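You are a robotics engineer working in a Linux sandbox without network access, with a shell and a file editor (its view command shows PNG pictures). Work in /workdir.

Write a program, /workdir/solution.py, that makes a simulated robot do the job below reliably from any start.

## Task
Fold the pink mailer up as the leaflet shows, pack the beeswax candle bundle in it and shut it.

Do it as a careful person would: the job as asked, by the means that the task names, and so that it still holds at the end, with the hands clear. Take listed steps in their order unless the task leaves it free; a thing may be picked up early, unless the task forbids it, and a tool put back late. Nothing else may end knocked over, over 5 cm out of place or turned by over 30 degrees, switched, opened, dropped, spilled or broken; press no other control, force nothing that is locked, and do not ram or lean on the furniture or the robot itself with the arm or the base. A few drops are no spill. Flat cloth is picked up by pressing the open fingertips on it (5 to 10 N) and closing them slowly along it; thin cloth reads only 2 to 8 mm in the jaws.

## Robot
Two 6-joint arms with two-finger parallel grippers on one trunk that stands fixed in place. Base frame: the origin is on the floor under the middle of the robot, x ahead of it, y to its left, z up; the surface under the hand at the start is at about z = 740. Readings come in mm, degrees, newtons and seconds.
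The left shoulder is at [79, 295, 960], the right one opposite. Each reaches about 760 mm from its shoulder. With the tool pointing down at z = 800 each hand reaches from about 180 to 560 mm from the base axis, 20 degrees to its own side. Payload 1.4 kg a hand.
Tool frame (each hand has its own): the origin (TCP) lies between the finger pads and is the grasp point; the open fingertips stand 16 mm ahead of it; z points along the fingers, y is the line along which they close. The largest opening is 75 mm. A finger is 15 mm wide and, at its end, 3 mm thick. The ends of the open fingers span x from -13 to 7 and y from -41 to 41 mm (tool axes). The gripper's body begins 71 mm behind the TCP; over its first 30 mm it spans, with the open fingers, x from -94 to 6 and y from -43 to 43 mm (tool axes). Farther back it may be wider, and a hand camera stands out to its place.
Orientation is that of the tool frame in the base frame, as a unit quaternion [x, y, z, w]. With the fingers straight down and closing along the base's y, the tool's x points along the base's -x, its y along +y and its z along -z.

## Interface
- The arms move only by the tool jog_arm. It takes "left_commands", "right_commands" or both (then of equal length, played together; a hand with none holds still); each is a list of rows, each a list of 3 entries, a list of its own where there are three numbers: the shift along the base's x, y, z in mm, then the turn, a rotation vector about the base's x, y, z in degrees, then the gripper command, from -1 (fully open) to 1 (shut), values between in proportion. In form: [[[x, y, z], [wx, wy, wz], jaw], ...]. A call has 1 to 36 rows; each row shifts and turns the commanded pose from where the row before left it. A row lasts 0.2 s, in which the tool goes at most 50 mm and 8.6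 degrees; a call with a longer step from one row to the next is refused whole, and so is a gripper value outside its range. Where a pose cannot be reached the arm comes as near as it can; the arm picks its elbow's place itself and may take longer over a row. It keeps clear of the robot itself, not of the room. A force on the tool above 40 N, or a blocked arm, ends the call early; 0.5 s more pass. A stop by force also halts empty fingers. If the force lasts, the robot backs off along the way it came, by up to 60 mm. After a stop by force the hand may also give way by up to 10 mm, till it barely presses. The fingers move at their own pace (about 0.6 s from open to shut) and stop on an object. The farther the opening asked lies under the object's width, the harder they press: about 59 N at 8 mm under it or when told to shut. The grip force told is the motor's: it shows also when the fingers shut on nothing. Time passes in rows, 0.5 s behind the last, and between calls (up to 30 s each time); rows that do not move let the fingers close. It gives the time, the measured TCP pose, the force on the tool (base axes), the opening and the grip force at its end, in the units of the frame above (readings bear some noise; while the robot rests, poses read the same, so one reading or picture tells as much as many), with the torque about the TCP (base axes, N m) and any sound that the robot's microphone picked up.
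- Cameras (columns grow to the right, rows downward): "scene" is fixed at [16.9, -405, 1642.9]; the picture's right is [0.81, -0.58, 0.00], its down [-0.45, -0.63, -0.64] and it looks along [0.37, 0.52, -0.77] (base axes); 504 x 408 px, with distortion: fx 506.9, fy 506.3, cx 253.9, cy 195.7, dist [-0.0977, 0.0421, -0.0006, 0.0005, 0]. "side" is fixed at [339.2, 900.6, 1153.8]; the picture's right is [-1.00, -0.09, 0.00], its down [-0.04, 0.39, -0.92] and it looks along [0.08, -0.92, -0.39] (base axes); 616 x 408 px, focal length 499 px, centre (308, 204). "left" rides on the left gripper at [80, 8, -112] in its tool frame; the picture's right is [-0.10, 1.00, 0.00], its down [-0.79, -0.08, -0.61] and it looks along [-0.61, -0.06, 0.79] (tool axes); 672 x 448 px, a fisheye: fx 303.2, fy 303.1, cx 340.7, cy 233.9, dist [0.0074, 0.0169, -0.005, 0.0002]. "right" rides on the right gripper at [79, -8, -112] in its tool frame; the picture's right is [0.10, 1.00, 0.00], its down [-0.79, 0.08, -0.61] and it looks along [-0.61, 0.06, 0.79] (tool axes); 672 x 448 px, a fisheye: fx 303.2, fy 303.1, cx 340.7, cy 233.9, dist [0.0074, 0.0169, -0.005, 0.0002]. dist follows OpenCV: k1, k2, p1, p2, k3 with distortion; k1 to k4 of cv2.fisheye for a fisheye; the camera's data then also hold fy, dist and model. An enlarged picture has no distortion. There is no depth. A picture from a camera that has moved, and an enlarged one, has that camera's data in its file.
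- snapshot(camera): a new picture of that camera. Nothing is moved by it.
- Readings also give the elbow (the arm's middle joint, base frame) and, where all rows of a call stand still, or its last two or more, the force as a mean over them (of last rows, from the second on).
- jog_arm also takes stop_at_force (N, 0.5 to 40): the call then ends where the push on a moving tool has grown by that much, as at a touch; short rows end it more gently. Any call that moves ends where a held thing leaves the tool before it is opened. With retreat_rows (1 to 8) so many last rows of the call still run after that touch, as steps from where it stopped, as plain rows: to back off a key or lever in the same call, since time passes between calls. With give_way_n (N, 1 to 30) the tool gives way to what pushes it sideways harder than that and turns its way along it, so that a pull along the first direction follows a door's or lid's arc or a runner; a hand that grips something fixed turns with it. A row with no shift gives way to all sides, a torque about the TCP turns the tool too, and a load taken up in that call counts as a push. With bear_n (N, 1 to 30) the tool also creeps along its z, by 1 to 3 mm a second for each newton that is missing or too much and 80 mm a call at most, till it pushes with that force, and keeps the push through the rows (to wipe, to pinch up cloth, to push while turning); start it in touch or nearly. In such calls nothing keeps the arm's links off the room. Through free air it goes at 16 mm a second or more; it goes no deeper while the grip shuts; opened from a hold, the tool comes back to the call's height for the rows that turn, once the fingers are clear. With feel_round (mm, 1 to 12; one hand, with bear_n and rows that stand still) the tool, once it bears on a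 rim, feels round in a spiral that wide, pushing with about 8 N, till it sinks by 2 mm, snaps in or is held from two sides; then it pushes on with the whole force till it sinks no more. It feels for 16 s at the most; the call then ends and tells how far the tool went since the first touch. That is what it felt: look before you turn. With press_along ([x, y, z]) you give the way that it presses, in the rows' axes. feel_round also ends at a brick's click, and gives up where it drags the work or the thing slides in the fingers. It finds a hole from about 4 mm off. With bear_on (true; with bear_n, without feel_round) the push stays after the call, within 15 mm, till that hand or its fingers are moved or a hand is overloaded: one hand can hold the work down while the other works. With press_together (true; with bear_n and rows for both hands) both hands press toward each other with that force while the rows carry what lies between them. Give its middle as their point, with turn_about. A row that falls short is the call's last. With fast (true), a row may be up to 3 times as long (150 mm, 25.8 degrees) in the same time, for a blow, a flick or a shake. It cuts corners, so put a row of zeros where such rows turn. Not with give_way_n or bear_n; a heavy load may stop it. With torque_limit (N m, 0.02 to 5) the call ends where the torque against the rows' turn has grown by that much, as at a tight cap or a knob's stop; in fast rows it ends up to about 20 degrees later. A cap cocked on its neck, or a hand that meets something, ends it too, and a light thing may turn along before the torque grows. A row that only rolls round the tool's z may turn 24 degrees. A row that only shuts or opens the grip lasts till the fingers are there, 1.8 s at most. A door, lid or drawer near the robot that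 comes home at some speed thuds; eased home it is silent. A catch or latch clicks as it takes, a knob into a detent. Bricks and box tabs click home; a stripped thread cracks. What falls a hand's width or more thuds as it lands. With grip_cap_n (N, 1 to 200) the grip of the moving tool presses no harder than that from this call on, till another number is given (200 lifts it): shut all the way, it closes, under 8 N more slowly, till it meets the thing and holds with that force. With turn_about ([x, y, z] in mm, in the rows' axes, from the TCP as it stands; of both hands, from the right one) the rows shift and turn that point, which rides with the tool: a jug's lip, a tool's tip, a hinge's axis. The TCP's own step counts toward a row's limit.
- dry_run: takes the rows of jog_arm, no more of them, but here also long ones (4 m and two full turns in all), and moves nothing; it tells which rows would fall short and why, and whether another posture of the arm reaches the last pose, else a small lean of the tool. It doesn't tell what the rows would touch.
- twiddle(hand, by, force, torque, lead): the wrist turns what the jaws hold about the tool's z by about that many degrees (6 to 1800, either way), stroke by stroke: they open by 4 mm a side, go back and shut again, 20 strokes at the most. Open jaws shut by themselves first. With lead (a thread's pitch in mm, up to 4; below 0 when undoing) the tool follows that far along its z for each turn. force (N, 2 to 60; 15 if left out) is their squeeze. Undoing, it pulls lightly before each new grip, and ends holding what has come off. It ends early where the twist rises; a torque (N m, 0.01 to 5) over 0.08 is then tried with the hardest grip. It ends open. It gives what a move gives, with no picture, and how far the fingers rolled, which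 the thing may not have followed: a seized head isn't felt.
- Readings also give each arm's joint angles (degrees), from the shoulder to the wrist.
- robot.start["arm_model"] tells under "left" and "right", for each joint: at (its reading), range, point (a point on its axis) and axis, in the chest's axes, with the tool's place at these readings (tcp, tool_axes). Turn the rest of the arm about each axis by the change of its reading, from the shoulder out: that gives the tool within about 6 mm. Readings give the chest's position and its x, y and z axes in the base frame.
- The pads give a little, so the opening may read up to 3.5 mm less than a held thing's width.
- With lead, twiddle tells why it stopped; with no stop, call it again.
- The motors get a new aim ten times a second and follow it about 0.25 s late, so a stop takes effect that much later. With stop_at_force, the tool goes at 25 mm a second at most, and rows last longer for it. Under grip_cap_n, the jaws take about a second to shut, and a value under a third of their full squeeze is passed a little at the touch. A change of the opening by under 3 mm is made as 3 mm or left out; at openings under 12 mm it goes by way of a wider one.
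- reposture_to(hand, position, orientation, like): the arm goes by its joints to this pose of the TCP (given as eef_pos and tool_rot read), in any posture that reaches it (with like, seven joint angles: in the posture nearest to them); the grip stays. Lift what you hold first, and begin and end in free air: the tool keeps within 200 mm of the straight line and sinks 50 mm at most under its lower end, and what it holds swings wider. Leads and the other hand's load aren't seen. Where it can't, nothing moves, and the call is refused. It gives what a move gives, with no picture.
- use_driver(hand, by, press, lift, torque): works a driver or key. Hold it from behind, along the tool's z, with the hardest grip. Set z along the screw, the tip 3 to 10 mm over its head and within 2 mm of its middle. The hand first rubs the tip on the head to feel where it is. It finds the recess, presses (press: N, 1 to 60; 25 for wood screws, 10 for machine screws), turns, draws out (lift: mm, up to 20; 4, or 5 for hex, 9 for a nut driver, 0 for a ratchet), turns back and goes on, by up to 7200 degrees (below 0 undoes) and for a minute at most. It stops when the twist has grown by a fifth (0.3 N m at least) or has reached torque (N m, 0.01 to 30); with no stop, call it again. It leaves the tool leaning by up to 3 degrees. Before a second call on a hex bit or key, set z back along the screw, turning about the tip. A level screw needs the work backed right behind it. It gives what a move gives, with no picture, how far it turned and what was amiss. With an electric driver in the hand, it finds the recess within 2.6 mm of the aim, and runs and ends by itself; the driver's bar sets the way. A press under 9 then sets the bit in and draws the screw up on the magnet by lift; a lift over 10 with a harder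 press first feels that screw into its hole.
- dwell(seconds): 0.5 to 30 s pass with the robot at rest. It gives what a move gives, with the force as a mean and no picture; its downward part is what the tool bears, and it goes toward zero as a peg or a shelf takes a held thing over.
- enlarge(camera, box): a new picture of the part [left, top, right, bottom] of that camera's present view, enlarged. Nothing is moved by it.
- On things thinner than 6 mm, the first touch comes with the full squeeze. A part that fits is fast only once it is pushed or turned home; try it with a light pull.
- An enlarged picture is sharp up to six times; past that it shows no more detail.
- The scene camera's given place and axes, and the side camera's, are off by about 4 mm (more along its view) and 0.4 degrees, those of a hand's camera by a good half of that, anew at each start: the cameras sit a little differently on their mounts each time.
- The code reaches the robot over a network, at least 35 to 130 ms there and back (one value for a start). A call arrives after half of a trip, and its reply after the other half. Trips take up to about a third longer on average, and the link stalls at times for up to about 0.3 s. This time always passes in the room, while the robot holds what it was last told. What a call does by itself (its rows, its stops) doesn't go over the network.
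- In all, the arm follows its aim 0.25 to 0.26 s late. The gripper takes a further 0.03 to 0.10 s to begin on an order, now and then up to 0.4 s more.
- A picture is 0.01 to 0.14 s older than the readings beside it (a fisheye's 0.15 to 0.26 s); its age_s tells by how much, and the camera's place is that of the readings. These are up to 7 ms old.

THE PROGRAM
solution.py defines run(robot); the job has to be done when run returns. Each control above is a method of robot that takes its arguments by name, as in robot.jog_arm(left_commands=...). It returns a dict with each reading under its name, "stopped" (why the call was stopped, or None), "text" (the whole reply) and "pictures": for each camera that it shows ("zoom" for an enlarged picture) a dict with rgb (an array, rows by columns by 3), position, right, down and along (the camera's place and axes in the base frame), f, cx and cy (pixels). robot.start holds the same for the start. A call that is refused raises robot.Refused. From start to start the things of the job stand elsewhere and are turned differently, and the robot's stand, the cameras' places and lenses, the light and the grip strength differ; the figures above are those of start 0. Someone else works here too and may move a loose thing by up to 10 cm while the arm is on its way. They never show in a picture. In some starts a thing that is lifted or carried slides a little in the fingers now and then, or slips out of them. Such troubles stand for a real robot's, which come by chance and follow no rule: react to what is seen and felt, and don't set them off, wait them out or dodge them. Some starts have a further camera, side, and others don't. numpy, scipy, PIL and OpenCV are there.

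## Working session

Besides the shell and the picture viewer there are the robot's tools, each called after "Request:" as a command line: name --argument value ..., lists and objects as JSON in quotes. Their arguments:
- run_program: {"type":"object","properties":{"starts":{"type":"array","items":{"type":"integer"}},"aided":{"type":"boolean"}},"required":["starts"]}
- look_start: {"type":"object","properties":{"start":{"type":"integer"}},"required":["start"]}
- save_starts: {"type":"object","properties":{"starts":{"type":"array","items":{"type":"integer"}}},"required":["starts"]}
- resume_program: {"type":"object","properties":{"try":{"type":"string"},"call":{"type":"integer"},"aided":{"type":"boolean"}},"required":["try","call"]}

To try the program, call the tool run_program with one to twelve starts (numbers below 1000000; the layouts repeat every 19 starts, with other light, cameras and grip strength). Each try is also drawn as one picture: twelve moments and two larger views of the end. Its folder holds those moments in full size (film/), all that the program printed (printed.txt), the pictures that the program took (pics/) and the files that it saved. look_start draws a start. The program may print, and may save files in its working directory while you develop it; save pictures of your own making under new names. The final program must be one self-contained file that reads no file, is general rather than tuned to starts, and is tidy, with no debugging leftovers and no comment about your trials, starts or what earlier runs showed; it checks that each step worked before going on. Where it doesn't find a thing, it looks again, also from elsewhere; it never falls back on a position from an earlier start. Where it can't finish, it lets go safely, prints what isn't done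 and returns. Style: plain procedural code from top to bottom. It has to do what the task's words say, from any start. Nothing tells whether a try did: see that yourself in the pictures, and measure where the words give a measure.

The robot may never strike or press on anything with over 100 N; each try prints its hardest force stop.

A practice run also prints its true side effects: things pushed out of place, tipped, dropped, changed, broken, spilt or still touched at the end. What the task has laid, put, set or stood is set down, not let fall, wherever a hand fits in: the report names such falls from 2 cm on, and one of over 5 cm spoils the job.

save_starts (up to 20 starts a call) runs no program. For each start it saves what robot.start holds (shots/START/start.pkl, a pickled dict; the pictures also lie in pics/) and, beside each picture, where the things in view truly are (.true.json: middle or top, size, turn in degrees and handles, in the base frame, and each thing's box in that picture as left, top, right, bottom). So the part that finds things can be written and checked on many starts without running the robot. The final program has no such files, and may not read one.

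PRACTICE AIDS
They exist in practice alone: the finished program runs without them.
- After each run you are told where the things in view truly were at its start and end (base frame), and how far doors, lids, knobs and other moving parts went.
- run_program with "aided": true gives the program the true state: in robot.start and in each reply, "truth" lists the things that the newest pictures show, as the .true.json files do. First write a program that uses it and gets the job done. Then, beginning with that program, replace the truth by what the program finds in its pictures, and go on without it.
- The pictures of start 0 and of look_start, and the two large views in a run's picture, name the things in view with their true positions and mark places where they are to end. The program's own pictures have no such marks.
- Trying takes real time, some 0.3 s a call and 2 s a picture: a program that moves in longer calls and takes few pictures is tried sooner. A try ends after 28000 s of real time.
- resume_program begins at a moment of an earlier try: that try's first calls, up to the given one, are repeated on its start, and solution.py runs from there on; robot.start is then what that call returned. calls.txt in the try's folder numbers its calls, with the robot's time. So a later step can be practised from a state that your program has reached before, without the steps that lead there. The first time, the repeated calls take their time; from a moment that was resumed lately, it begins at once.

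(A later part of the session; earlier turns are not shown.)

Request:
run_program --starts '[0,2,6,7,9,14,15,17]' --aided true

```text
start 0: the program ran to its end; ended at 111 s after 57 calls; force stops 1, the hardest at 40 N; side effects: mailer is still touched; picture: runs/092_start0/film.png
truly, at the start (base frame, mm): pink mailer middle [445.0, 175.0, 741.0], turned -23.0 degrees; beeswax candle bundle middle [310.0, -59.0, 757.0], turned -157.0 degrees; pink mailer inside top [447.0, 179.0, 743.0], turned -23.0 degrees; pink mailer left outer wall middle [333.0, 223.0, 741.0], turned to -0.0 degrees (shut 90.0, open 0.0); pink mailer left wall top middle [307.0, 234.0, 741.0], turned to 0.0 degrees (shut 90.0, open 0.0); pink mailer left inner wall middle [281.0, 245.0, 741.0], turned to 0.0 degrees (shut 90.0, open 0.0); pink mailer left back ear middle [369.0, 292.0, 741.0], turned to 0.0 degrees (shut 90.0, open 0.0); pink mailer left front ear middle [308.0, 149.0, 741.0], turned to -0.0 degrees (shut 90.0, open 0.0); pink mailer back wall middle [476.0, 248.0, 741.0], turned to -0.0 degrees (shut 90.0, open 0.0); pink mailer front wall middle [414.0, 102.0, 741.0], turned to 0.0 degrees (shut 90.0, open 0.0); pink mailer left lid wing middle [413.0, 361.0, 741.0], turned to 0.0 degrees (shut 90.0, open 0.0); pink mailer lid middle [507.0, 320.0, 741.0], turned to -0.0 degrees (shut 90.0, open 0.0); pink mailer right outer wall middle [557.0, 127.0, 741.0], turned to -0.0 degrees (shut 90.0, open 0.0); pink mailer right back ear middle [582.0, 202.0, 741.0], turned to 0.0 degrees (shut 90.0, open 0.0); pink mailer right front ear middle [521.0, 58.0, 741.0], turned to -0.0 degrees (shut 90.0, open 0.0); pink mailer tuck flap middle [536.0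, 388.0, 741.0], turned to -0.0 degrees (shut 90.0, open 0.0)
truly, at the end (base frame, mm): pink mailer middle [445.0, 174.0, 741.0], turned -23.0 degrees; beeswax candle bundle middle [388.0, -350.0, 757.0], turned 180.0 degrees; pink mailer inside top [447.0, 178.0, 743.0], turned -23.0 degrees; pink mailer front wall middle [415.0, 102.0, 750.0], turned to 18.9 degrees (shut 90.0, open 0.0); pink mailer right front ear middle [521.0, 57.0, 749.0], turned to 0.0 degrees (shut 90.0, open 0.0); pink mailer right outer wall middle [557.0, 126.0, 742.0], turned to 0.7 degrees (shut 90.0, open 0.0); pink mailer left front ear middle [309.0, 149.0, 749.0], turned to 0.0 degrees (shut 90.0, open 0.0); pink mailer right wall top middle [583.0, 114.0, 742.0], turned to 0.0 degrees (shut 90.0, open 0.0); pink mailer back wall middle [477.0, 247.0, 742.0], turned to 0.0 degrees (shut 90.0, open 0.0); pink mailer left outer wall middle [334.0, 222.0, 742.0], turned to 0.4 degrees (shut 90.0, open 0.0); pink mailer right inner wall middle [609.0, 103.0, 743.0], turned to 0.0 degrees (shut 90.0, open 0.0); pink mailer right back ear middle [583.0, 200.0, 742.0], turned to 0.3 degrees (shut 90.0, open 0.0); pink mailer left wall top middle [307.0, 233.0, 742.0], turned to -0.0 degrees (shut 90.0, open 0.0); pink mailer left back ear middle [370.0, 292.0, 742.0], turned to 0.1 degrees (shut 90.0, open 0.0); pink mailer left inner wall middle [281.0, 245.0, 742.0], turned to -0.0 degrees (shut 90.0, open 0.0); pink mailer lid middle [508.0, 319.0, 742.0], turned to -0.0 degrees (shut 90.0, open 0.0)
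truly, parts that move: pink mailer left outer wall turns from 90 (shut) to 0 (open) degrees: -0 at the start, -0 to 0.4 on the way, 0.4 at the end; pink mailer left wall top turns from 90 (shut) to 0 (open) degrees: 0 at the start, 0 to 0 on the way, -0 at the end; pink mailer left inner wall turns from 90 (shut) to 0 (open) degrees: 0 at the start, 0 to 0 on the way, -0 at the end; pink mailer left back ear turns from 90 (shut) to 0 (open) degrees: 0 at the start, 0 to 0.1 on the way, 0.1 at the end; pink mailer left front ear turns from 90 (shut) to 0 (open) degrees: -0 at the start, -0 to -0 on the way, 0 at the end; pink mailer back wall turns from 90 (shut) to 0 (open) degrees: -0 at the start, -0 to -0 on the way, 0 at the end; pink mailer front wall turns from 90 (shut) to 0 (open) degrees: 0 at the start, 0 to 18.9 on the way, 18.9 at the end; pink mailer left lid wing turns from 90 (shut) to 0 (open) degrees: 0 at the start, 0 to 0 on the way, 0 at the end
bring_blank TROUBLE the left hand cannot reach [457. 135. 877.]

start 2: the program ran to its end; ended at 903 s after 407 calls; force stops 2, the hardest at 40 N; side effects: mailer is still touched; mailer left inner is still touched; picture: runs/092_start2/film.png
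truly, at the start (base frame, mm): pink mailer middle [309.0, 56.0, 741.0], turned -139.0 degrees; beeswax candle bundle middle [300.0, -224.0, 757.0], turned 7.0 degrees; pink mailer inside top [311.0, 53.0, 743.0], turned -139.0 degrees; pink mailer right lid wing middle [335.0, -131.0, 741.0], turned to 0.0 degrees (shut 90.0, open 0.0); pink mailer front wall middle [257.0, 116.0, 741.0], turned to 0.0 degrees (shut 90.0, open 0.0); pink mailer left outer wall middle [400.0, 136.0, 741.0], turned to -0.0 degrees (shut 90.0, open 0.0); pink mailer back wall middle [361.0, -4.0, 741.0], turned to -0.0 degrees (shut 90.0, open 0.0); pink mailer left front ear middle [345.0, 191.0, 741.0], turned to -0.0 degrees (shut 90.0, open 0.0); pink mailer left wall top middle [422.0, 155.0, 741.0], turned to 0.0 degrees (shut 90.0, open 0.0); pink mailer tuck flap middle [460.0, -119.0, 741.0], turned to -0.0 degrees (shut 90.0, open 0.0); pink mailer left back ear middle [447.0, 73.0, 741.0], turned to 0.0 degrees (shut 90.0, open 0.0); pink mailer right back ear middle [272.0, -79.0, 741.0], turned to 0.0 degrees (shut 90.0, open 0.0); pink mailer lid middle [412.0, -63.0, 741.0], turned to -0.0 degrees (shut 90.0, open 0.0); pink mailer right outer wall middle [217.0, -24.0, 741.0], turned to -0.0 degrees (shut 90.0, open 0.0); pink mailer left inner wall middle [444.0, 173.0, 741.0], turned to 0.0 degrees (shut 90.0, open 0.0); pink mailer right front ear middle [170.0, 39.0, 741.0], turned to -0.0 degrees (shut 90.0, open 0.0)
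truly, at the end (base frame, mm): pink mailer middle [379.0, 31.0, 741.0], turned -53.0 degrees; beeswax candle bundle middle [400.0, -345.0, 757.0], turned 0.0 degrees; pink mailer inside top [382.0, 33.0, 743.0], turned -53.0 degrees; pink mailer right front ear middle [404.0, -69.0, 772.0], turned to 85.0 degrees (shut 90.0, open 0.0); pink mailer left inner wall middle [310.0, 121.0, 808.0], turned to 77.2 degrees (shut 90.0, open 0.0); pink mailer front wall middle [329.0, -7.0, 765.0], turned to 70.7 degrees (shut 90.0, open 0.0); pink mailer right outer wall middle [452.0, -66.0, 742.0], turned to 1.1 degrees (shut 90.0, open 0.0); pink mailer right back ear middle [469.0, -18.0, 773.0], turned to 86.5 degrees (shut 90.0, open 0.0); pink mailer left wall top middle [301.0, 132.0, 786.0], turned to -1.3 degrees (shut 90.0, open 0.0); pink mailer left back ear middle [356.0, 130.0, 773.0], turned to 89.3 degrees (shut 90.0, open 0.0); pink mailer left lid wing middle [390.0, 169.0, 839.0], turned to 0.8 degrees (shut 90.0, open 0.0); pink mailer left front ear middle [290.0, 81.0, 772.0], turned to 87.4 degrees (shut 90.0, open 0.0); pink mailer left outer wall middle [311.0, 119.0, 762.0], turned to 54.4 degrees (shut 90.0, open 0.0); pink mailer back wall middle [430.0, 70.0, 765.0], turned to 66.4 degrees (shut 90.0, open 0.0); pink mailer right wall top middle [470.0, -89.0, 743.0], turned to 0.3 degrees (shut 90.0, open 0.0); pink mailer lid middle [452.0, 87.0, 837.0], turned to 3.5 degrees (shut 90.0, open 0.0)
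truly, parts that move: pink mailer right lid wing turns from 90 (shut) to 0 (open) degrees: 0 at the start, -0.2 to 2.6 on the way, 1.2 at the end; pink mailer front wall turns from 90 (shut) to 0 (open) degrees: 0 at the start, 0 to 147.8 on the way, 70.7 at the end; pink mailer left outer wall turns from 90 (shut) to 0 (open) degrees: -0 at the start, -0 to 95.4 on the way, 54.4 at the end; pink mailer back wall turns from 90 (shut) to 0 (open) degrees: -0 at the start, -0 to 140.9 on the way, 66.4 at the end; pink mailer left front ear turns from 90 (shut) to 0 (open) degrees: -0 at the start, -27.7 to 151 on the way, 87.4 at the end; pink mailer left wall top turns from 90 (shut) to 0 (open) degrees: 0 at the start, -26.3 to 56.8 on the way, -1.3 at the end; pink mailer tuck flap turns from 90 (shut) to 0 (open) degrees: -0 at the start, -54.9 to 84.4 on the way, -14.5 at the end; pink mailer left back ear turns from 90 (shut) to 0 (open) degrees: 0 at the start, -10 to 153.4 on the way, 89.3 at the end
side1 TROUBLE a move ended early: stopped in row 2 (right hand): the force on the tool passed

start 6: the program ran to its end; ended at 1078 s after 458 calls; force stops 4, the hardest at 40 N; side effects: mailer is still touched; picture: runs/092_start6/film.png
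truly, at the start (base frame, mm): pink mailer middle [323.0, 268.0, 741.0], turned -90.0 degrees; beeswax candle bundle middle [485.0, -208.0, 757.0], turned -54.0 degrees; pink mailer inside top [327.0, 268.0, 743.0], turned -90.0 degrees; pink mailer front wall middle [244.0, 267.0, 741.0], turned to 0.0 degrees (shut 90.0, open 0.0); pink mailer left front ear middle [244.0, 383.0, 741.0], turned to -0.0 degrees (shut 90.0, open 0.0); pink mailer left outer wall middle [322.0, 389.0, 741.0], turned to -0.0 degrees (shut 90.0, open 0.0); pink mailer back wall middle [403.0, 268.0, 741.0], turned to -0.0 degrees (shut 90.0, open 0.0); pink mailer right front ear middle [246.0, 151.0, 741.0], turned to -0.0 degrees (shut 90.0, open 0.0); pink mailer left wall top middle [322.0, 418.0, 741.0], turned to 0.0 degrees (shut 90.0, open 0.0); pink mailer right outer wall middle [324.0, 146.0, 741.0], turned to -0.0 degrees (shut 90.0, open 0.0); pink mailer left back ear middle [400.0, 384.0, 741.0], turned to 0.0 degrees (shut 90.0, open 0.0); pink mailer left inner wall middle [322.0, 446.0, 741.0], turned to 0.0 degrees (shut 90.0, open 0.0); pink mailer right wall top middle [324.0, 117.0, 741.0], turned to 0.0 degrees (shut 90.0, open 0.0); pink mailer right back ear middle [402.0, 152.0, 741.0], turned to 0.0 degrees (shut 90.0, open 0.0); pink mailer right inner wall middle [324.0, 89.0, 741.0], turned to 0.0 degrees (shut 90.0, open 0.0); pink mailer lid middle [481.0, 269.0, 741.0], turned to -0.0 degrees (shut 90.0, open 0.0)
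truly, at the end (base frame, mm): pink mailer middle [397.0, 9.0, 741.0], turned -95.0 degrees; beeswax candle bundle middle [394.0, -348.0, 757.0], turned -1.0 degrees; pink mailer inside top [401.0, 9.0, 743.0], turned -95.0 degrees; pink mailer right front ear middle [355.0, -81.0, 769.0], turned to 87.8 degrees (shut 90.0, open 0.0); pink mailer front wall middle [340.0, 14.0, 766.0], turned to 81.5 degrees (shut 90.0, open 0.0); pink mailer left inner wall middle [406.0, 111.0, 794.0], turned to 72.5 degrees (shut 90.0, open 0.0); pink mailer right back ear middle [423.0, -89.0, 769.0], turned to 82.7 degrees (shut 90.0, open 0.0); pink mailer back wall middle [455.0, 4.0, 767.0], turned to 81.4 degrees (shut 90.0, open 0.0); pink mailer right outer wall middle [386.0, -112.0, 742.0], turned to 1.8 degrees (shut 90.0, open 0.0); pink mailer left front ear middle [371.0, 105.0, 769.0], turned to 87.0 degrees (shut 90.0, open 0.0); pink mailer left wall top middle [409.0, 135.0, 785.0], turned to 43.9 degrees (shut 90.0, open 0.0); pink mailer left outer wall middle [407.0, 120.0, 762.0], turned to 52.0 degrees (shut 90.0, open 0.0); pink mailer left lid wing middle [472.0, 106.0, 845.0], turned to 1.5 degrees (shut 90.0, open 0.0); pink mailer left back ear middle [440.0, 101.0, 769.0], turned to 83.9 degrees (shut 90.0, open 0.0); pink mailer right wall top middle [384.0, -141.0, 743.0], turned to 0.5 degrees (shut 90.0, open 0.0); pink mailer lid middle [464.0, 3.0, 844.0], turned to 3.1 degrees (shut 90.0, open 0.0)
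truly, parts that move: pink mailer front wall turns from 90 (shut) to 0 (open) degrees: 0 at the start, 0 to 148.4 on the way, 81.5 at the end; pink mailer left front ear turns from 90 (shut) to 0 (open) degrees: -0 at the start, -27.8 to 150.9 on the way, 87 at the end; pink mailer left outer wall turns from 90 (shut) to 0 (open) degrees: -0 at the start, -1.7 to 90.8 on the way, 52 at the end; pink mailer back wall turns from 90 (shut) to 0 (open) degrees: -0 at the start, -0.1 to 139.7 on the way, 81.4 at the end; pink mailer right front ear turns from 90 (shut) to 0 (open) degrees: -0 at the start, -27.8 to 153 on the way, 87.8 at the end; pink mailer left wall top turns from 90 (shut) to 0 (open) degrees: 0 at the start, 0 to 77.8 on the way, 43.9 at the end; pink mailer right outer wall turns from 90 (shut) to 0 (open) degrees: -0 at the start, -0 to 2.9 on the way, 1.8 at the end; pink mailer left back ear turns from 90 (shut) to 0 (open) degrees: 0 at the start, -7.4 to 145 on the way, 83.9 at the end
side1 TROUBLE locking did not work

start 7: the program ran to its end; ended at 460 s after 225 calls; force stops 0; side effects: mailer is still touched; picture: runs/092_start7/film.png
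truly, at the start (base frame, mm): pink mailer middle [303.0, -69.0, 741.0], turned -13.0 degrees; beeswax candle bundle middle [368.0, -263.0, 757.0], turned -169.0 degrees; pink mailer inside top [304.0, -65.0, 743.0], turned -13.0 degrees; pink mailer back wall middle [321.0, 8.0, 741.0], turned to -0.0 degrees (shut 90.0, open 0.0); pink mailer left back ear middle [208.0, 33.0, 741.0], turned to 0.0 degrees (shut 90.0, open 0.0); pink mailer lid middle [338.0, 84.0, 741.0], turned to -0.0 degrees (shut 90.0, open 0.0); pink mailer left outer wall middle [184.0, -42.0, 741.0], turned to -0.0 degrees (shut 90.0, open 0.0); pink mailer left lid wing middle [238.0, 109.0, 741.0], turned to 0.0 degrees (shut 90.0, open 0.0); pink mailer left wall top middle [156.0, -35.0, 741.0], turned to -0.0 degrees (shut 90.0, open 0.0); pink mailer left inner wall middle [129.0, -29.0, 741.0], turned to -0.0 degrees (shut 90.0, open 0.0); pink mailer front wall middle [285.0, -146.0, 741.0], turned to 0.0 degrees (shut 90.0, open 0.0); pink mailer right back ear middle [433.0, -19.0, 741.0], turned to 0.0 degrees (shut 90.0, open 0.0); pink mailer left front ear middle [172.0, -119.0, 741.0], turned to -0.0 degrees (shut 90.0, open 0.0); pink mailer tuck flap middle [355.0, 157.0, 741.0], turned to -0.0 degrees (shut 90.0, open 0.0); pink mailer right lid wing middle [439.0, 62.0, 741.0], turned to 0.0 degrees (shut 90.0, open 0.0); pink mailer right outer wall middle [421.0, -97.0, 741.0], turned to -0.0 degrees (shut 90.0, open 0.0)
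truly, at the end (base frame, mm): pink mailer middle [381.0, -3.0, 741.0], turned -89.0 degrees; beeswax candle bundle middle [386.0, -349.0, 757.0], turned 179.0 degrees; pink mailer inside top [385.0, -2.0, 743.0], turned -89.0 degrees; pink mailer front wall middle [326.0, -4.0, 767.0], turned to 88.0 degrees (shut 90.0, open 0.0); pink mailer right lid wing middle [458.0, -104.0, 844.0], turned to 1.5 degrees (shut 90.0, open 0.0); pink mailer back wall middle [441.0, -1.0, 766.0], turned to 76.6 degrees (shut 90.0, open 0.0); pink mailer left outer wall middle [379.0, 119.0, 742.0], turned to 0.1 degrees (shut 90.0, open 0.0); pink mailer left front ear middle [319.0, 111.0, 765.0], turned to -13.0 degrees (shut 90.0, open 0.0); pink mailer left back ear middle [439.0, 115.0, 765.0], turned to -0.7 degrees (shut 90.0, open 0.0); pink mailer left wall top middle [378.0, 148.0, 742.0], turned to -0.1 degrees (shut 90.0, open 0.0); pink mailer lid middle [456.0, -1.0, 843.0], turned to 3.3 degrees (shut 90.0, open 0.0); pink mailer left lid wing middle [454.0, 102.0, 844.0], turned to 1.0 degrees (shut 90.0, open 0.0); pink mailer left inner wall middle [377.0, 176.0, 742.0], turned to -0.0 degrees (shut 90.0, open 0.0); pink mailer right back ear middle [420.0, -97.0, 770.0], turned to 82.5 degrees (shut 90.0, open 0.0); pink mailer tuck flap middle [471.0, -1.0, 916.0], turned to -3.5 degrees (shut 90.0, open 0.0); pink mailer right outer wall middle [384.0, -124.0, 742.0], turned to 0.2 degrees (shut 90.0, open 0.0)
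truly, parts that move: pink mailer back wall turns from 90 (shut) to 0 (open) degrees: -0 at the start, -0.1 to 139.8 on the way, 76.6 at the end; pink mailer left back ear turns from 90 (shut) to 0 (open) degrees: 0 at the start, -7.7 to 2.1 on the way, -0.7 at the end; pink mailer lid turns from 90 (shut) to 0 (open) degrees: -0 at the start, -0.1 to 15.8 on the way, 3.3 at the end; pink mailer left outer wall turns from 90 (shut) to 0 (open) degrees: -0 at the start, -0 to 2.3 on the way, 0.1 at the end; pink mailer left lid wing turns from 90 (shut) to 0 (open) degrees: 0 at the start, 0 to 1.2 on the way, 1 at the end; pink mailer left wall top turns from 90 (shut) to 0 (open) degrees: -0 at the start, -0.1 to -0 on the way, -0.1 at the end; pink mailer left inner wall turns from 90 (shut) to 0 (open) degrees: -0 at the start, -0 to -0 on the way, -0 at the end; pink mailer front wall turns from 90 (shut) to 0 (open) degrees: 0 at the start, 0 to 148.5 on the way, 88 at the end
ears1 TROUBLE folding the back did not work

start 9: the program ran to its end; ended at 74 s after 39 calls; force stops 1, the hardest at 40 N; side effects: none; picture: runs/092_start9/film.png
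truly, at the start (base frame, mm): pink mailer middle [312.0, 97.0, 741.0], turned -147.0 degrees; beeswax candle bundle middle [338.0, -238.0, 757.0], turned -25.0 degrees; pink mailer inside top [314.0, 93.0, 743.0], turned -147.0 degrees; pink mailer right lid wing middle [313.0, -92.0, 741.0], turned to 0.0 degrees (shut 90.0, open 0.0); pink mailer front wall middle [269.0, 163.0, 741.0], turned to 0.0 degrees (shut 90.0, open 0.0); pink mailer back wall middle [356.0, 30.0, 741.0], turned to -0.0 degrees (shut 90.0, open 0.0); pink mailer right back ear middle [258.0, -32.0, 741.0], turned to 0.0 degrees (shut 90.0, open 0.0); pink mailer lid middle [398.0, -35.0, 741.0], turned to -0.0 degrees (shut 90.0, open 0.0); pink mailer left outer wall middle [414.0, 163.0, 741.0], turned to -0.0 degrees (shut 90.0, open 0.0); pink mailer tuck flap middle [438.0, -98.0, 741.0], turned to -0.0 degrees (shut 90.0, open 0.0); pink mailer right outer wall middle [210.0, 30.0, 741.0], turned to -0.0 degrees (shut 90.0, open 0.0); pink mailer left front ear middle [367.0, 225.0, 741.0], turned to -0.0 degrees (shut 90.0, open 0.0); pink mailer right front ear middle [173.0, 99.0, 741.0], turned to -0.0 degrees (shut 90.0, open 0.0); pink mailer left back ear middle [452.0, 94.0, 741.0], turned to 0.0 degrees (shut 90.0, open 0.0); pink mailer left wall top middle [438.0, 179.0, 741.0], turned to 0.0 degrees (shut 90.0, open 0.0); pink mailer right wall top middle [186.0, 15.0, 741.0], turned to 0.0 degrees (shut 90.0, open 0.0)
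truly, at the end (base frame, mm): pink mailer middle [318.0, 118.0, 742.0], turned -147.0 degrees; beeswax candle bundle middle [398.0, -346.0, 757.0], turned 0.0 degrees; pink mailer inside top [321.0, 114.0, 743.0], turned -147.0 degrees; pink mailer left front ear middle [373.0, 247.0, 742.0], turned to 0.0 degrees (shut 90.0, open 0.0); pink mailer front wall middle [275.0, 184.0, 742.0], turned to 0.1 degrees (shut 90.0, open 0.0); pink mailer left wall top middle [444.0, 200.0, 742.0], turned to -0.0 degrees (shut 90.0, open 0.0); pink mailer left outer wall middle [420.0, 184.0, 742.0], turned to 0.0 degrees (shut 90.0, open 0.0); pink mailer left inner wall middle [468.0, 215.0, 742.0], turned to -0.0 degrees (shut 90.0, open 0.0); pink mailer right lid wing middle [319.0, -71.0, 742.0], turned to 0.0 degrees (shut 90.0, open 0.0); pink mailer tuck flap middle [445.0, -77.0, 742.0], turned to -0.0 degrees (shut 90.0, open 0.0); pink mailer right front ear middle [179.0, 120.0, 742.0], turned to 0.0 degrees (shut 90.0, open 0.0); pink mailer left back ear middle [458.0, 115.0, 742.0], turned to 0.0 degrees (shut 90.0, open 0.0); pink mailer right back ear middle [264.0, -11.0, 742.0], turned to 0.0 degrees (shut 90.0, open 0.0); pink mailer lid middle [404.0, -14.0, 742.0], turned to -0.0 degrees (shut 90.0, open 0.0); pink mailer back wall middle [362.0, 51.0, 742.0], turned to 0.0 degrees (shut 90.0, open 0.0); pink mailer right outer wall middle [217.0, 52.0, 742.0], turned to 0.0 degrees (shut 90.0, open 0.0)
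truly, parts that move: pink mailer right lid wing turns from 90 (shut) to 0 (open) degrees: 0 at the start, 0 to 0 on the way, 0 at the end; pink mailer front wall turns from 90 (shut) to 0 (open) degrees: 0 at the start, 0 to 0.1 on the way, 0.1 at the end; pink mailer back wall turns from 90 (shut) to 0 (open) degrees: -0 at the start, -0 to -0 on the way, 0 at the end; pink mailer right back ear turns from 90 (shut) to 0 (open) degrees: 0 at the start, 0 to 0 on the way, 0 at the end; pink mailer lid turns from 90 (shut) to 0 (open) degrees: -0 at the start, -0 to -0 on the way, -0 at the end; pink mailer left outer wall turns from 90 (shut) to 0 (open) degrees: -0 at the start, -0 to -0 on the way, 0 at the end; pink mailer tuck flap turns from 90 (shut) to 0 (open) degrees: -0 at the start, -0 to -0 on the way, -0 at the end; pink mailer right outer wall turns from 90 (shut) to 0 (open) degrees: -0 at the start, -0 to -0 on the way, 0 at the end
bring_blank TROUBLE the right hand cannot reach [ 302. -340. 1030.]

start 14: the program ran to its end; ended at 1114 s after 526 calls; force stops 2, the hardest at 40 N; side effects: mailer is still touched; picture: runs/092_start14/film.png
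truly, at the start (base frame, mm): pink mailer middle [479.0, 18.0, 741.0], turned -118.0 degrees; beeswax candle bundle middle [478.0, -241.0, 757.0], turned 111.0 degrees; pink mailer inside top [483.0, 16.0, 743.0], turned -118.0 degrees; pink mailer right inner wall middle [395.0, -139.0, 741.0], turned to 0.0 degrees (shut 90.0, open 0.0); pink mailer right wall top middle [408.0, -114.0, 741.0], turned to 0.0 degrees (shut 90.0, open 0.0); pink mailer right outer wall middle [422.0, -89.0, 741.0], turned to -0.0 degrees (shut 90.0, open 0.0); pink mailer front wall middle [409.0, 56.0, 741.0], turned to 0.0 degrees (shut 90.0, open 0.0); pink mailer right back ear middle [494.0, -121.0, 741.0], turned to 0.0 degrees (shut 90.0, open 0.0); pink mailer right front ear middle [356.0, -47.0, 741.0], turned to -0.0 degrees (shut 90.0, open 0.0); pink mailer left front ear middle [465.0, 157.0, 741.0], turned to -0.0 degrees (shut 90.0, open 0.0); pink mailer right lid wing middle [571.0, -147.0, 741.0], turned to 0.0 degrees (shut 90.0, open 0.0); pink mailer left outer wall middle [536.0, 125.0, 741.0], turned to -0.0 degrees (shut 90.0, open 0.0); pink mailer back wall middle [549.0, -19.0, 741.0], turned to -0.0 degrees (shut 90.0, open 0.0); pink mailer left wall top middle [550.0, 151.0, 741.0], turned to 0.0 degrees (shut 90.0, open 0.0); pink mailer left inner wall middle [563.0, 176.0, 741.0], turned to 0.0 degrees (shut 90.0, open 0.0); pink mailer lid middle [618.0, -56.0, 741.0], turned to -0.0 degrees (shut 90.0, open 0.0)
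truly, at the end (base frame, mm): pink mailer middle [387.0, 20.0, 741.0], turned -87.0 degrees; beeswax candle bundle middle [391.0, -348.0, 757.0], turned -179.0 degrees; pink mailer inside top [391.0, 20.0, 743.0], turned -87.0 degrees; pink mailer right front ear middle [351.0, -77.0, 772.0], turned to 83.6 degrees (shut 90.0, open 0.0); pink mailer front wall middle [324.0, 17.0, 765.0], turned to 70.2 degrees (shut 90.0, open 0.0); pink mailer right back ear middle [430.0, -73.0, 771.0], turned to 82.6 degrees (shut 90.0, open 0.0); pink mailer right outer wall middle [393.0, -101.0, 742.0], turned to 0.6 degrees (shut 90.0, open 0.0); pink mailer back wall middle [448.0, 23.0, 766.0], turned to 74.2 degrees (shut 90.0, open 0.0); pink mailer left lid wing middle [461.0, 127.0, 843.0], turned to 1.0 degrees (shut 90.0, open 0.0); pink mailer right wall top middle [394.0, -130.0, 742.0], turned to 0.2 degrees (shut 90.0, open 0.0); pink mailer left front ear middle [327.0, 132.0, 767.0], turned to 21.4 degrees (shut 90.0, open 0.0); pink mailer left back ear middle [420.0, 118.0, 771.0], turned to 81.1 degrees (shut 90.0, open 0.0); pink mailer left inner wall middle [379.0, 175.0, 779.0], turned to 47.5 degrees (shut 90.0, open 0.0); pink mailer left outer wall middle [381.0, 141.0, 746.0], turned to 10.0 degrees (shut 90.0, open 0.0); pink mailer left wall top middle [379.0, 169.0, 752.0], turned to 25.1 degrees (shut 90.0, open 0.0); pink mailer right inner wall middle [396.0, -158.0, 743.0], turned to 0.3 degrees (shut 90.0, open 0.0)
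truly, parts that move: pink mailer right inner wall turns from 90 (shut) to 0 (open) degrees: 0 at the start, 0 to 1.3 on the way, 0.3 at the end; pink mailer right wall top turns from 90 (shut) to 0 (open) degrees: 0 at the start, -0.1 to 1.3 on the way, 0.2 at the end; pink mailer right outer wall turns from 90 (shut) to 0 (open) degrees: -0 at the start, -2.8 to 1 on the way, 0.6 at the end; pink mailer front wall turns from 90 (shut) to 0 (open) degrees: 0 at the start, 0 to 147.3 on the way, 70.2 at the end; pink mailer right back ear turns from 90 (shut) to 0 (open) degrees: 0 at the start, -11.8 to 144.4 on the way, 82.6 at the end; pink mailer right front ear turns from 90 (shut) to 0 (open) degrees: -0 at the start, -26.1 to 146.3 on the way, 83.6 at the end; pink mailer left front ear turns from 90 (shut) to 0 (open) degrees: -0 at the start, -26.1 to 149.4 on the way, 21.4 at the end; pink mailer right lid wing turns from 90 (shut) to 0 (open) degrees: 0 at the start, 0 to 3.8 on the way, 1.1 at the end
side1 TROUBLE locking did not work

start 15: the program ran to its end; ended at 1111 s after 509 calls; force stops 3, the hardest at 40 N; side effects: mailer is still touched; picture: runs/092_start15/film.png
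truly, at the start (base frame, mm): pink mailer middle [269.0, 149.0, 741.0], turned -49.0 degrees; beeswax candle bundle middle [242.0, -292.0, 757.0], turned 159.0 degrees; pink mailer inside top [272.0, 152.0, 743.0], turned -49.0 degrees; pink mailer back wall middle [329.0, 202.0, 741.0], turned to -0.0 degrees (shut 90.0, open 0.0); pink mailer lid middle [388.0, 254.0, 741.0], turned to -0.0 degrees (shut 90.0, open 0.0); pink mailer right back ear middle [405.0, 114.0, 741.0], turned to 0.0 degrees (shut 90.0, open 0.0); pink mailer right lid wing middle [456.0, 177.0, 741.0], turned to 0.0 degrees (shut 90.0, open 0.0); pink mailer right outer wall middle [350.0, 58.0, 741.0], turned to -0.0 degrees (shut 90.0, open 0.0); pink mailer left back ear middle [251.0, 288.0, 741.0], turned to 0.0 degrees (shut 90.0, open 0.0); pink mailer left lid wing middle [320.0, 332.0, 741.0], turned to 0.0 degrees (shut 90.0, open 0.0); pink mailer tuck flap middle [443.0, 302.0, 741.0], turned to -0.0 degrees (shut 90.0, open 0.0); pink mailer right wall top middle [369.0, 37.0, 741.0], turned to 0.0 degrees (shut 90.0, open 0.0); pink mailer left outer wall middle [189.0, 241.0, 741.0], turned to -0.0 degrees (shut 90.0, open 0.0); pink mailer front wall middle [210.0, 97.0, 741.0], turned to 0.0 degrees (shut 90.0, open 0.0); pink mailer right front ear middle [287.0, 11.0, 741.0], turned to -0.0 degrees (shut 90.0, open 0.0); pink mailer right inner wall middle [387.0, 15.0, 741.0], turned to 0.0 degrees (shut 90.0, open 0.0)
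truly, at the end (base frame, mm): pink mailer middle [400.0, 7.0, 741.0], turned -89.0 degrees; beeswax candle bundle middle [401.0, -352.0, 757.0], turned 179.0 degrees; pink mailer inside top [404.0, 7.0, 743.0], turned -89.0 degrees; pink mailer right front ear middle [361.0, -88.0, 772.0], turned to 85.3 degrees (shut 90.0, open 0.0); pink mailer front wall middle [338.0, 6.0, 765.0], turned to 71.3 degrees (shut 90.0, open 0.0); pink mailer right back ear middle [446.0, -87.0, 774.0], turned to 84.6 degrees (shut 90.0, open 0.0); pink mailer right outer wall middle [401.0, -115.0, 742.0], turned to 0.4 degrees (shut 90.0, open 0.0); pink mailer back wall middle [466.0, 8.0, 764.0], turned to 61.8 degrees (shut 90.0, open 0.0); pink mailer left front ear middle [346.0, 120.0, 768.0], turned to 25.7 degrees (shut 90.0, open 0.0); pink mailer left inner wall middle [398.0, 160.0, 780.0], turned to 54.9 degrees (shut 90.0, open 0.0); pink mailer left back ear middle [448.0, 115.0, 771.0], turned to 51.3 degrees (shut 90.0, open 0.0); pink mailer right wall top middle [402.0, -144.0, 742.0], turned to -0.0 degrees (shut 90.0, open 0.0); pink mailer left outer wall middle [398.0, 128.0, 747.0], turned to 11.4 degrees (shut 90.0, open 0.0); pink mailer left wall top middle [398.0, 156.0, 753.0], turned to 19.7 degrees (shut 90.0, open 0.0); pink mailer left lid wing middle [502.0, 111.0, 834.0], turned to 0.8 degrees (shut 90.0, open 0.0); pink mailer lid middle [503.0, 8.0, 833.0], turned to -0.1 degrees (shut 90.0, open 0.0)
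truly, parts that move: pink mailer back wall turns from 90 (shut) to 0 (open) degrees: -0 at the start, -0.1 to 139 on the way, 61.8 at the end; pink mailer lid turns from 90 (shut) to 0 (open) degrees: -0 at the start, -0.1 to 12.6 on the way, -0.1 at the end; pink mailer right back ear turns from 90 (shut) to 0 (open) degrees: 0 at the start, -6.6 to 147.2 on the way, 84.6 at the end; pink mailer right lid wing turns from 90 (shut) to 0 (open) degrees: 0 at the start, 0 to 5 on the way, 0.9 at the end; pink mailer right outer wall turns from 90 (shut) to 0 (open) degrees: -0 at the start, -0.1 to 0.9 on the way, 0.4 at the end; pink mailer left back ear turns from 90 (shut) to 0 (open) degrees: 0 at the start, -6.6 to 98.8 on the way, 51.3 at the end; pink mailer left lid wing turns from 90 (shut) to 0 (open) degrees: 0 at the start, -0.1 to 5.7 on the way, 0.8 at the end; pink mailer tuck flap turns from 90 (shut) to 0 (open) degrees: -0 at the start, -47.1 to 82.5 on the way, -5.4 at the end
side1 TROUBLE locking did not work

start 17: the program ran to its end; ended at 947 s after 420 calls; force stops 1, the hardest at 40 N; side effects: mailer is still touched; picture: runs/092_start17/film.png
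truly, at the start (base frame, mm): pink mailer middle [321.0, 130.0, 741.0], turned -59.0 degrees; beeswax candle bundle middle [433.0, -94.0, 757.0], turned -164.0 degrees; pink mailer inside top [324.0, 132.0, 743.0], turned -59.0 degrees; pink mailer left back ear middle [327.0, 270.0, 741.0], turned to 0.0 degrees (shut 90.0, open 0.0); pink mailer left outer wall middle [257.0, 234.0, 741.0], turned to -0.0 degrees (shut 90.0, open 0.0); pink mailer left wall top middle [242.0, 259.0, 741.0], turned to 0.0 degrees (shut 90.0, open 0.0); pink mailer left inner wall middle [228.0, 283.0, 741.0], turned to 0.0 degrees (shut 90.0, open 0.0); pink mailer left lid wing middle [403.0, 301.0, 741.0], turned to 0.0 degrees (shut 90.0, open 0.0); pink mailer back wall middle [389.0, 172.0, 741.0], turned to -0.0 degrees (shut 90.0, open 0.0); pink mailer left front ear middle [194.0, 188.0, 741.0], turned to -0.0 degrees (shut 90.0, open 0.0); pink mailer lid middle [455.0, 212.0, 741.0], turned to -0.0 degrees (shut 90.0, open 0.0); pink mailer front wall middle [253.0, 89.0, 741.0], turned to 0.0 degrees (shut 90.0, open 0.0); pink mailer tuck flap middle [519.0, 251.0, 741.0], turned to -0.0 degrees (shut 90.0, open 0.0); pink mailer right back ear middle [448.0, 72.0, 741.0], turned to 0.0 degrees (shut 90.0, open 0.0); pink mailer right outer wall middle [384.0, 26.0, 741.0], turned to -0.0 degrees (shut 90.0, open 0.0); pink mailer right lid wing middle [510.0, 125.0, 741.0], turned to 0.0 degrees (shut 90.0, open 0.0)
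truly, at the end (base frame, mm): pink mailer middle [404.0, -6.0, 741.0], turned -86.0 degrees; beeswax candle bundle middle [387.0, -351.0, 757.0], turned 179.0 degrees; pink mailer inside top [408.0, -6.0, 743.0], turned -86.0 degrees; pink mailer left inner wall middle [398.0, 82.0, 769.0], turned to 99.6 degrees (shut 90.0, open 0.0); pink mailer left front ear middle [367.0, 84.0, 766.0], turned to 89.5 degrees (shut 90.0, open 0.0); pink mailer left outer wall middle [397.0, 89.0, 767.0], turned to 89.5 degrees (shut 90.0, open 0.0); pink mailer left wall top middle [397.0, 86.0, 793.0], turned to 79.5 degrees (shut 90.0, open 0.0); pink mailer front wall middle [350.0, -10.0, 767.0], turned to 89.4 degrees (shut 90.0, open 0.0); pink mailer left back ear middle [428.0, 88.0, 766.0], turned to 89.5 degrees (shut 90.0, open 0.0); pink mailer right lid wing middle [463.0, -105.0, 846.0], turned to 0.9 degrees (shut 90.0, open 0.0); pink mailer back wall middle [458.0, -2.0, 767.0], turned to 89.8 degrees (shut 90.0, open 0.0); pink mailer right wall top middle [412.0, -99.0, 793.0], turned to 86.2 degrees (shut 90.0, open 0.0); pink mailer right inner wall middle [411.0, -95.0, 768.0], turned to 93.0 degrees (shut 90.0, open 0.0); pink mailer right outer wall middle [412.0, -102.0, 767.0], turned to 89.4 degrees (shut 90.0, open 0.0); pink mailer right front ear middle [381.0, -101.0, 766.0], turned to 89.5 degrees (shut 90.0, open 0.0); pink mailer lid middle [455.0, -2.0, 845.0], turned to 3.6 degrees (shut 90.0, open 0.0)
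truly, parts that move: pink mailer left back ear turns from 90 (shut) to 0 (open) degrees: 0 at the start, -7.9 to 142.8 on the way, 89.5 at the end; pink mailer left outer wall turns from 90 (shut) to 0 (open) degrees: -0 at the start, -1.6 to 90.5 on the way, 89.5 at the end; pink mailer left wall top turns from 90 (shut) to 0 (open) degrees: 0 at the start, -0.1 to 83.4 on the way, 79.5 at the end; pink mailer left inner wall turns from 90 (shut) to 0 (open) degrees: 0 at the start, -1.6 to 110.7 on the way, 99.6 at the end; pink mailer left lid wing turns from 90 (shut) to 0 (open) degrees: 0 at the start, 0 to 3.8 on the way, 1.3 at the end; pink mailer back wall turns from 90 (shut) to 0 (open) degrees: -0 at the start, -0.1 to 139.9 on the way, 89.8 at the end; pink mailer left front ear turns from 90 (shut) to 0 (open) degrees: -0 at the start, -28 to 150 on the way, 89.5 at the end; pink mailer lid turns from 90 (shut) to 0 (open) degrees: -0 at the start, -0.1 to 16.6 on the way, 3.6 at the end
side2 TROUBLE locking did not work
```

```bash
cd /workdir && wc -l src/*.py dev/*.py && ls runs | tail -12
```

```text
   197 src/a_model.py
   267 src/b_arm.py
   317 src/c_vision.py
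   654 src/d_steps.py
   159 src/e_job.py
    20 dev/an1.py
    38 dev/an2.py
    17 dev/an3.py
    12 dev/an4.py
    17 dev/an5.py
    18 dev/an6.py
    12 dev/an7.py
    12 dev/an8.py
    22 dev/e1.py
    17 dev/e10.py
    16 dev/e11.py
    15 dev/e12.py
    32 dev/e13.py
    29 dev/e2.py
    16 dev/e3.py
    26 dev/e4.py
    26 dev/e5.py
    20 dev/e6.py
    22 dev/e7.py
    26 dev/e8.py
    21 dev/e9.py
    26 dev/e9b.py
     8 dev/edit.py
    37 dev/exp_cal.py
    94 dev/harness.py
    42 dev/kin.py
     5 dev/lib.py
   154 dev/lib1.py
    95 dev/mock.py
    25 dev/opt.py
    21 dev/ov.py
    10 dev/s1.py
    85 dev/s2.py
    23 dev/s3.py
    16 dev/top.py
    16 dev/ve.py
    57 dev/vis0.py
    15 dev/vt2.py
    11 dev/vt3.py
    26 dev/vtest.py
  2794 total
091_start1
091_start17
091_start6
091_start7
092_start0
092_start14
092_start15
092_start17
092_start2
092_start6
092_start7
092_start9
```

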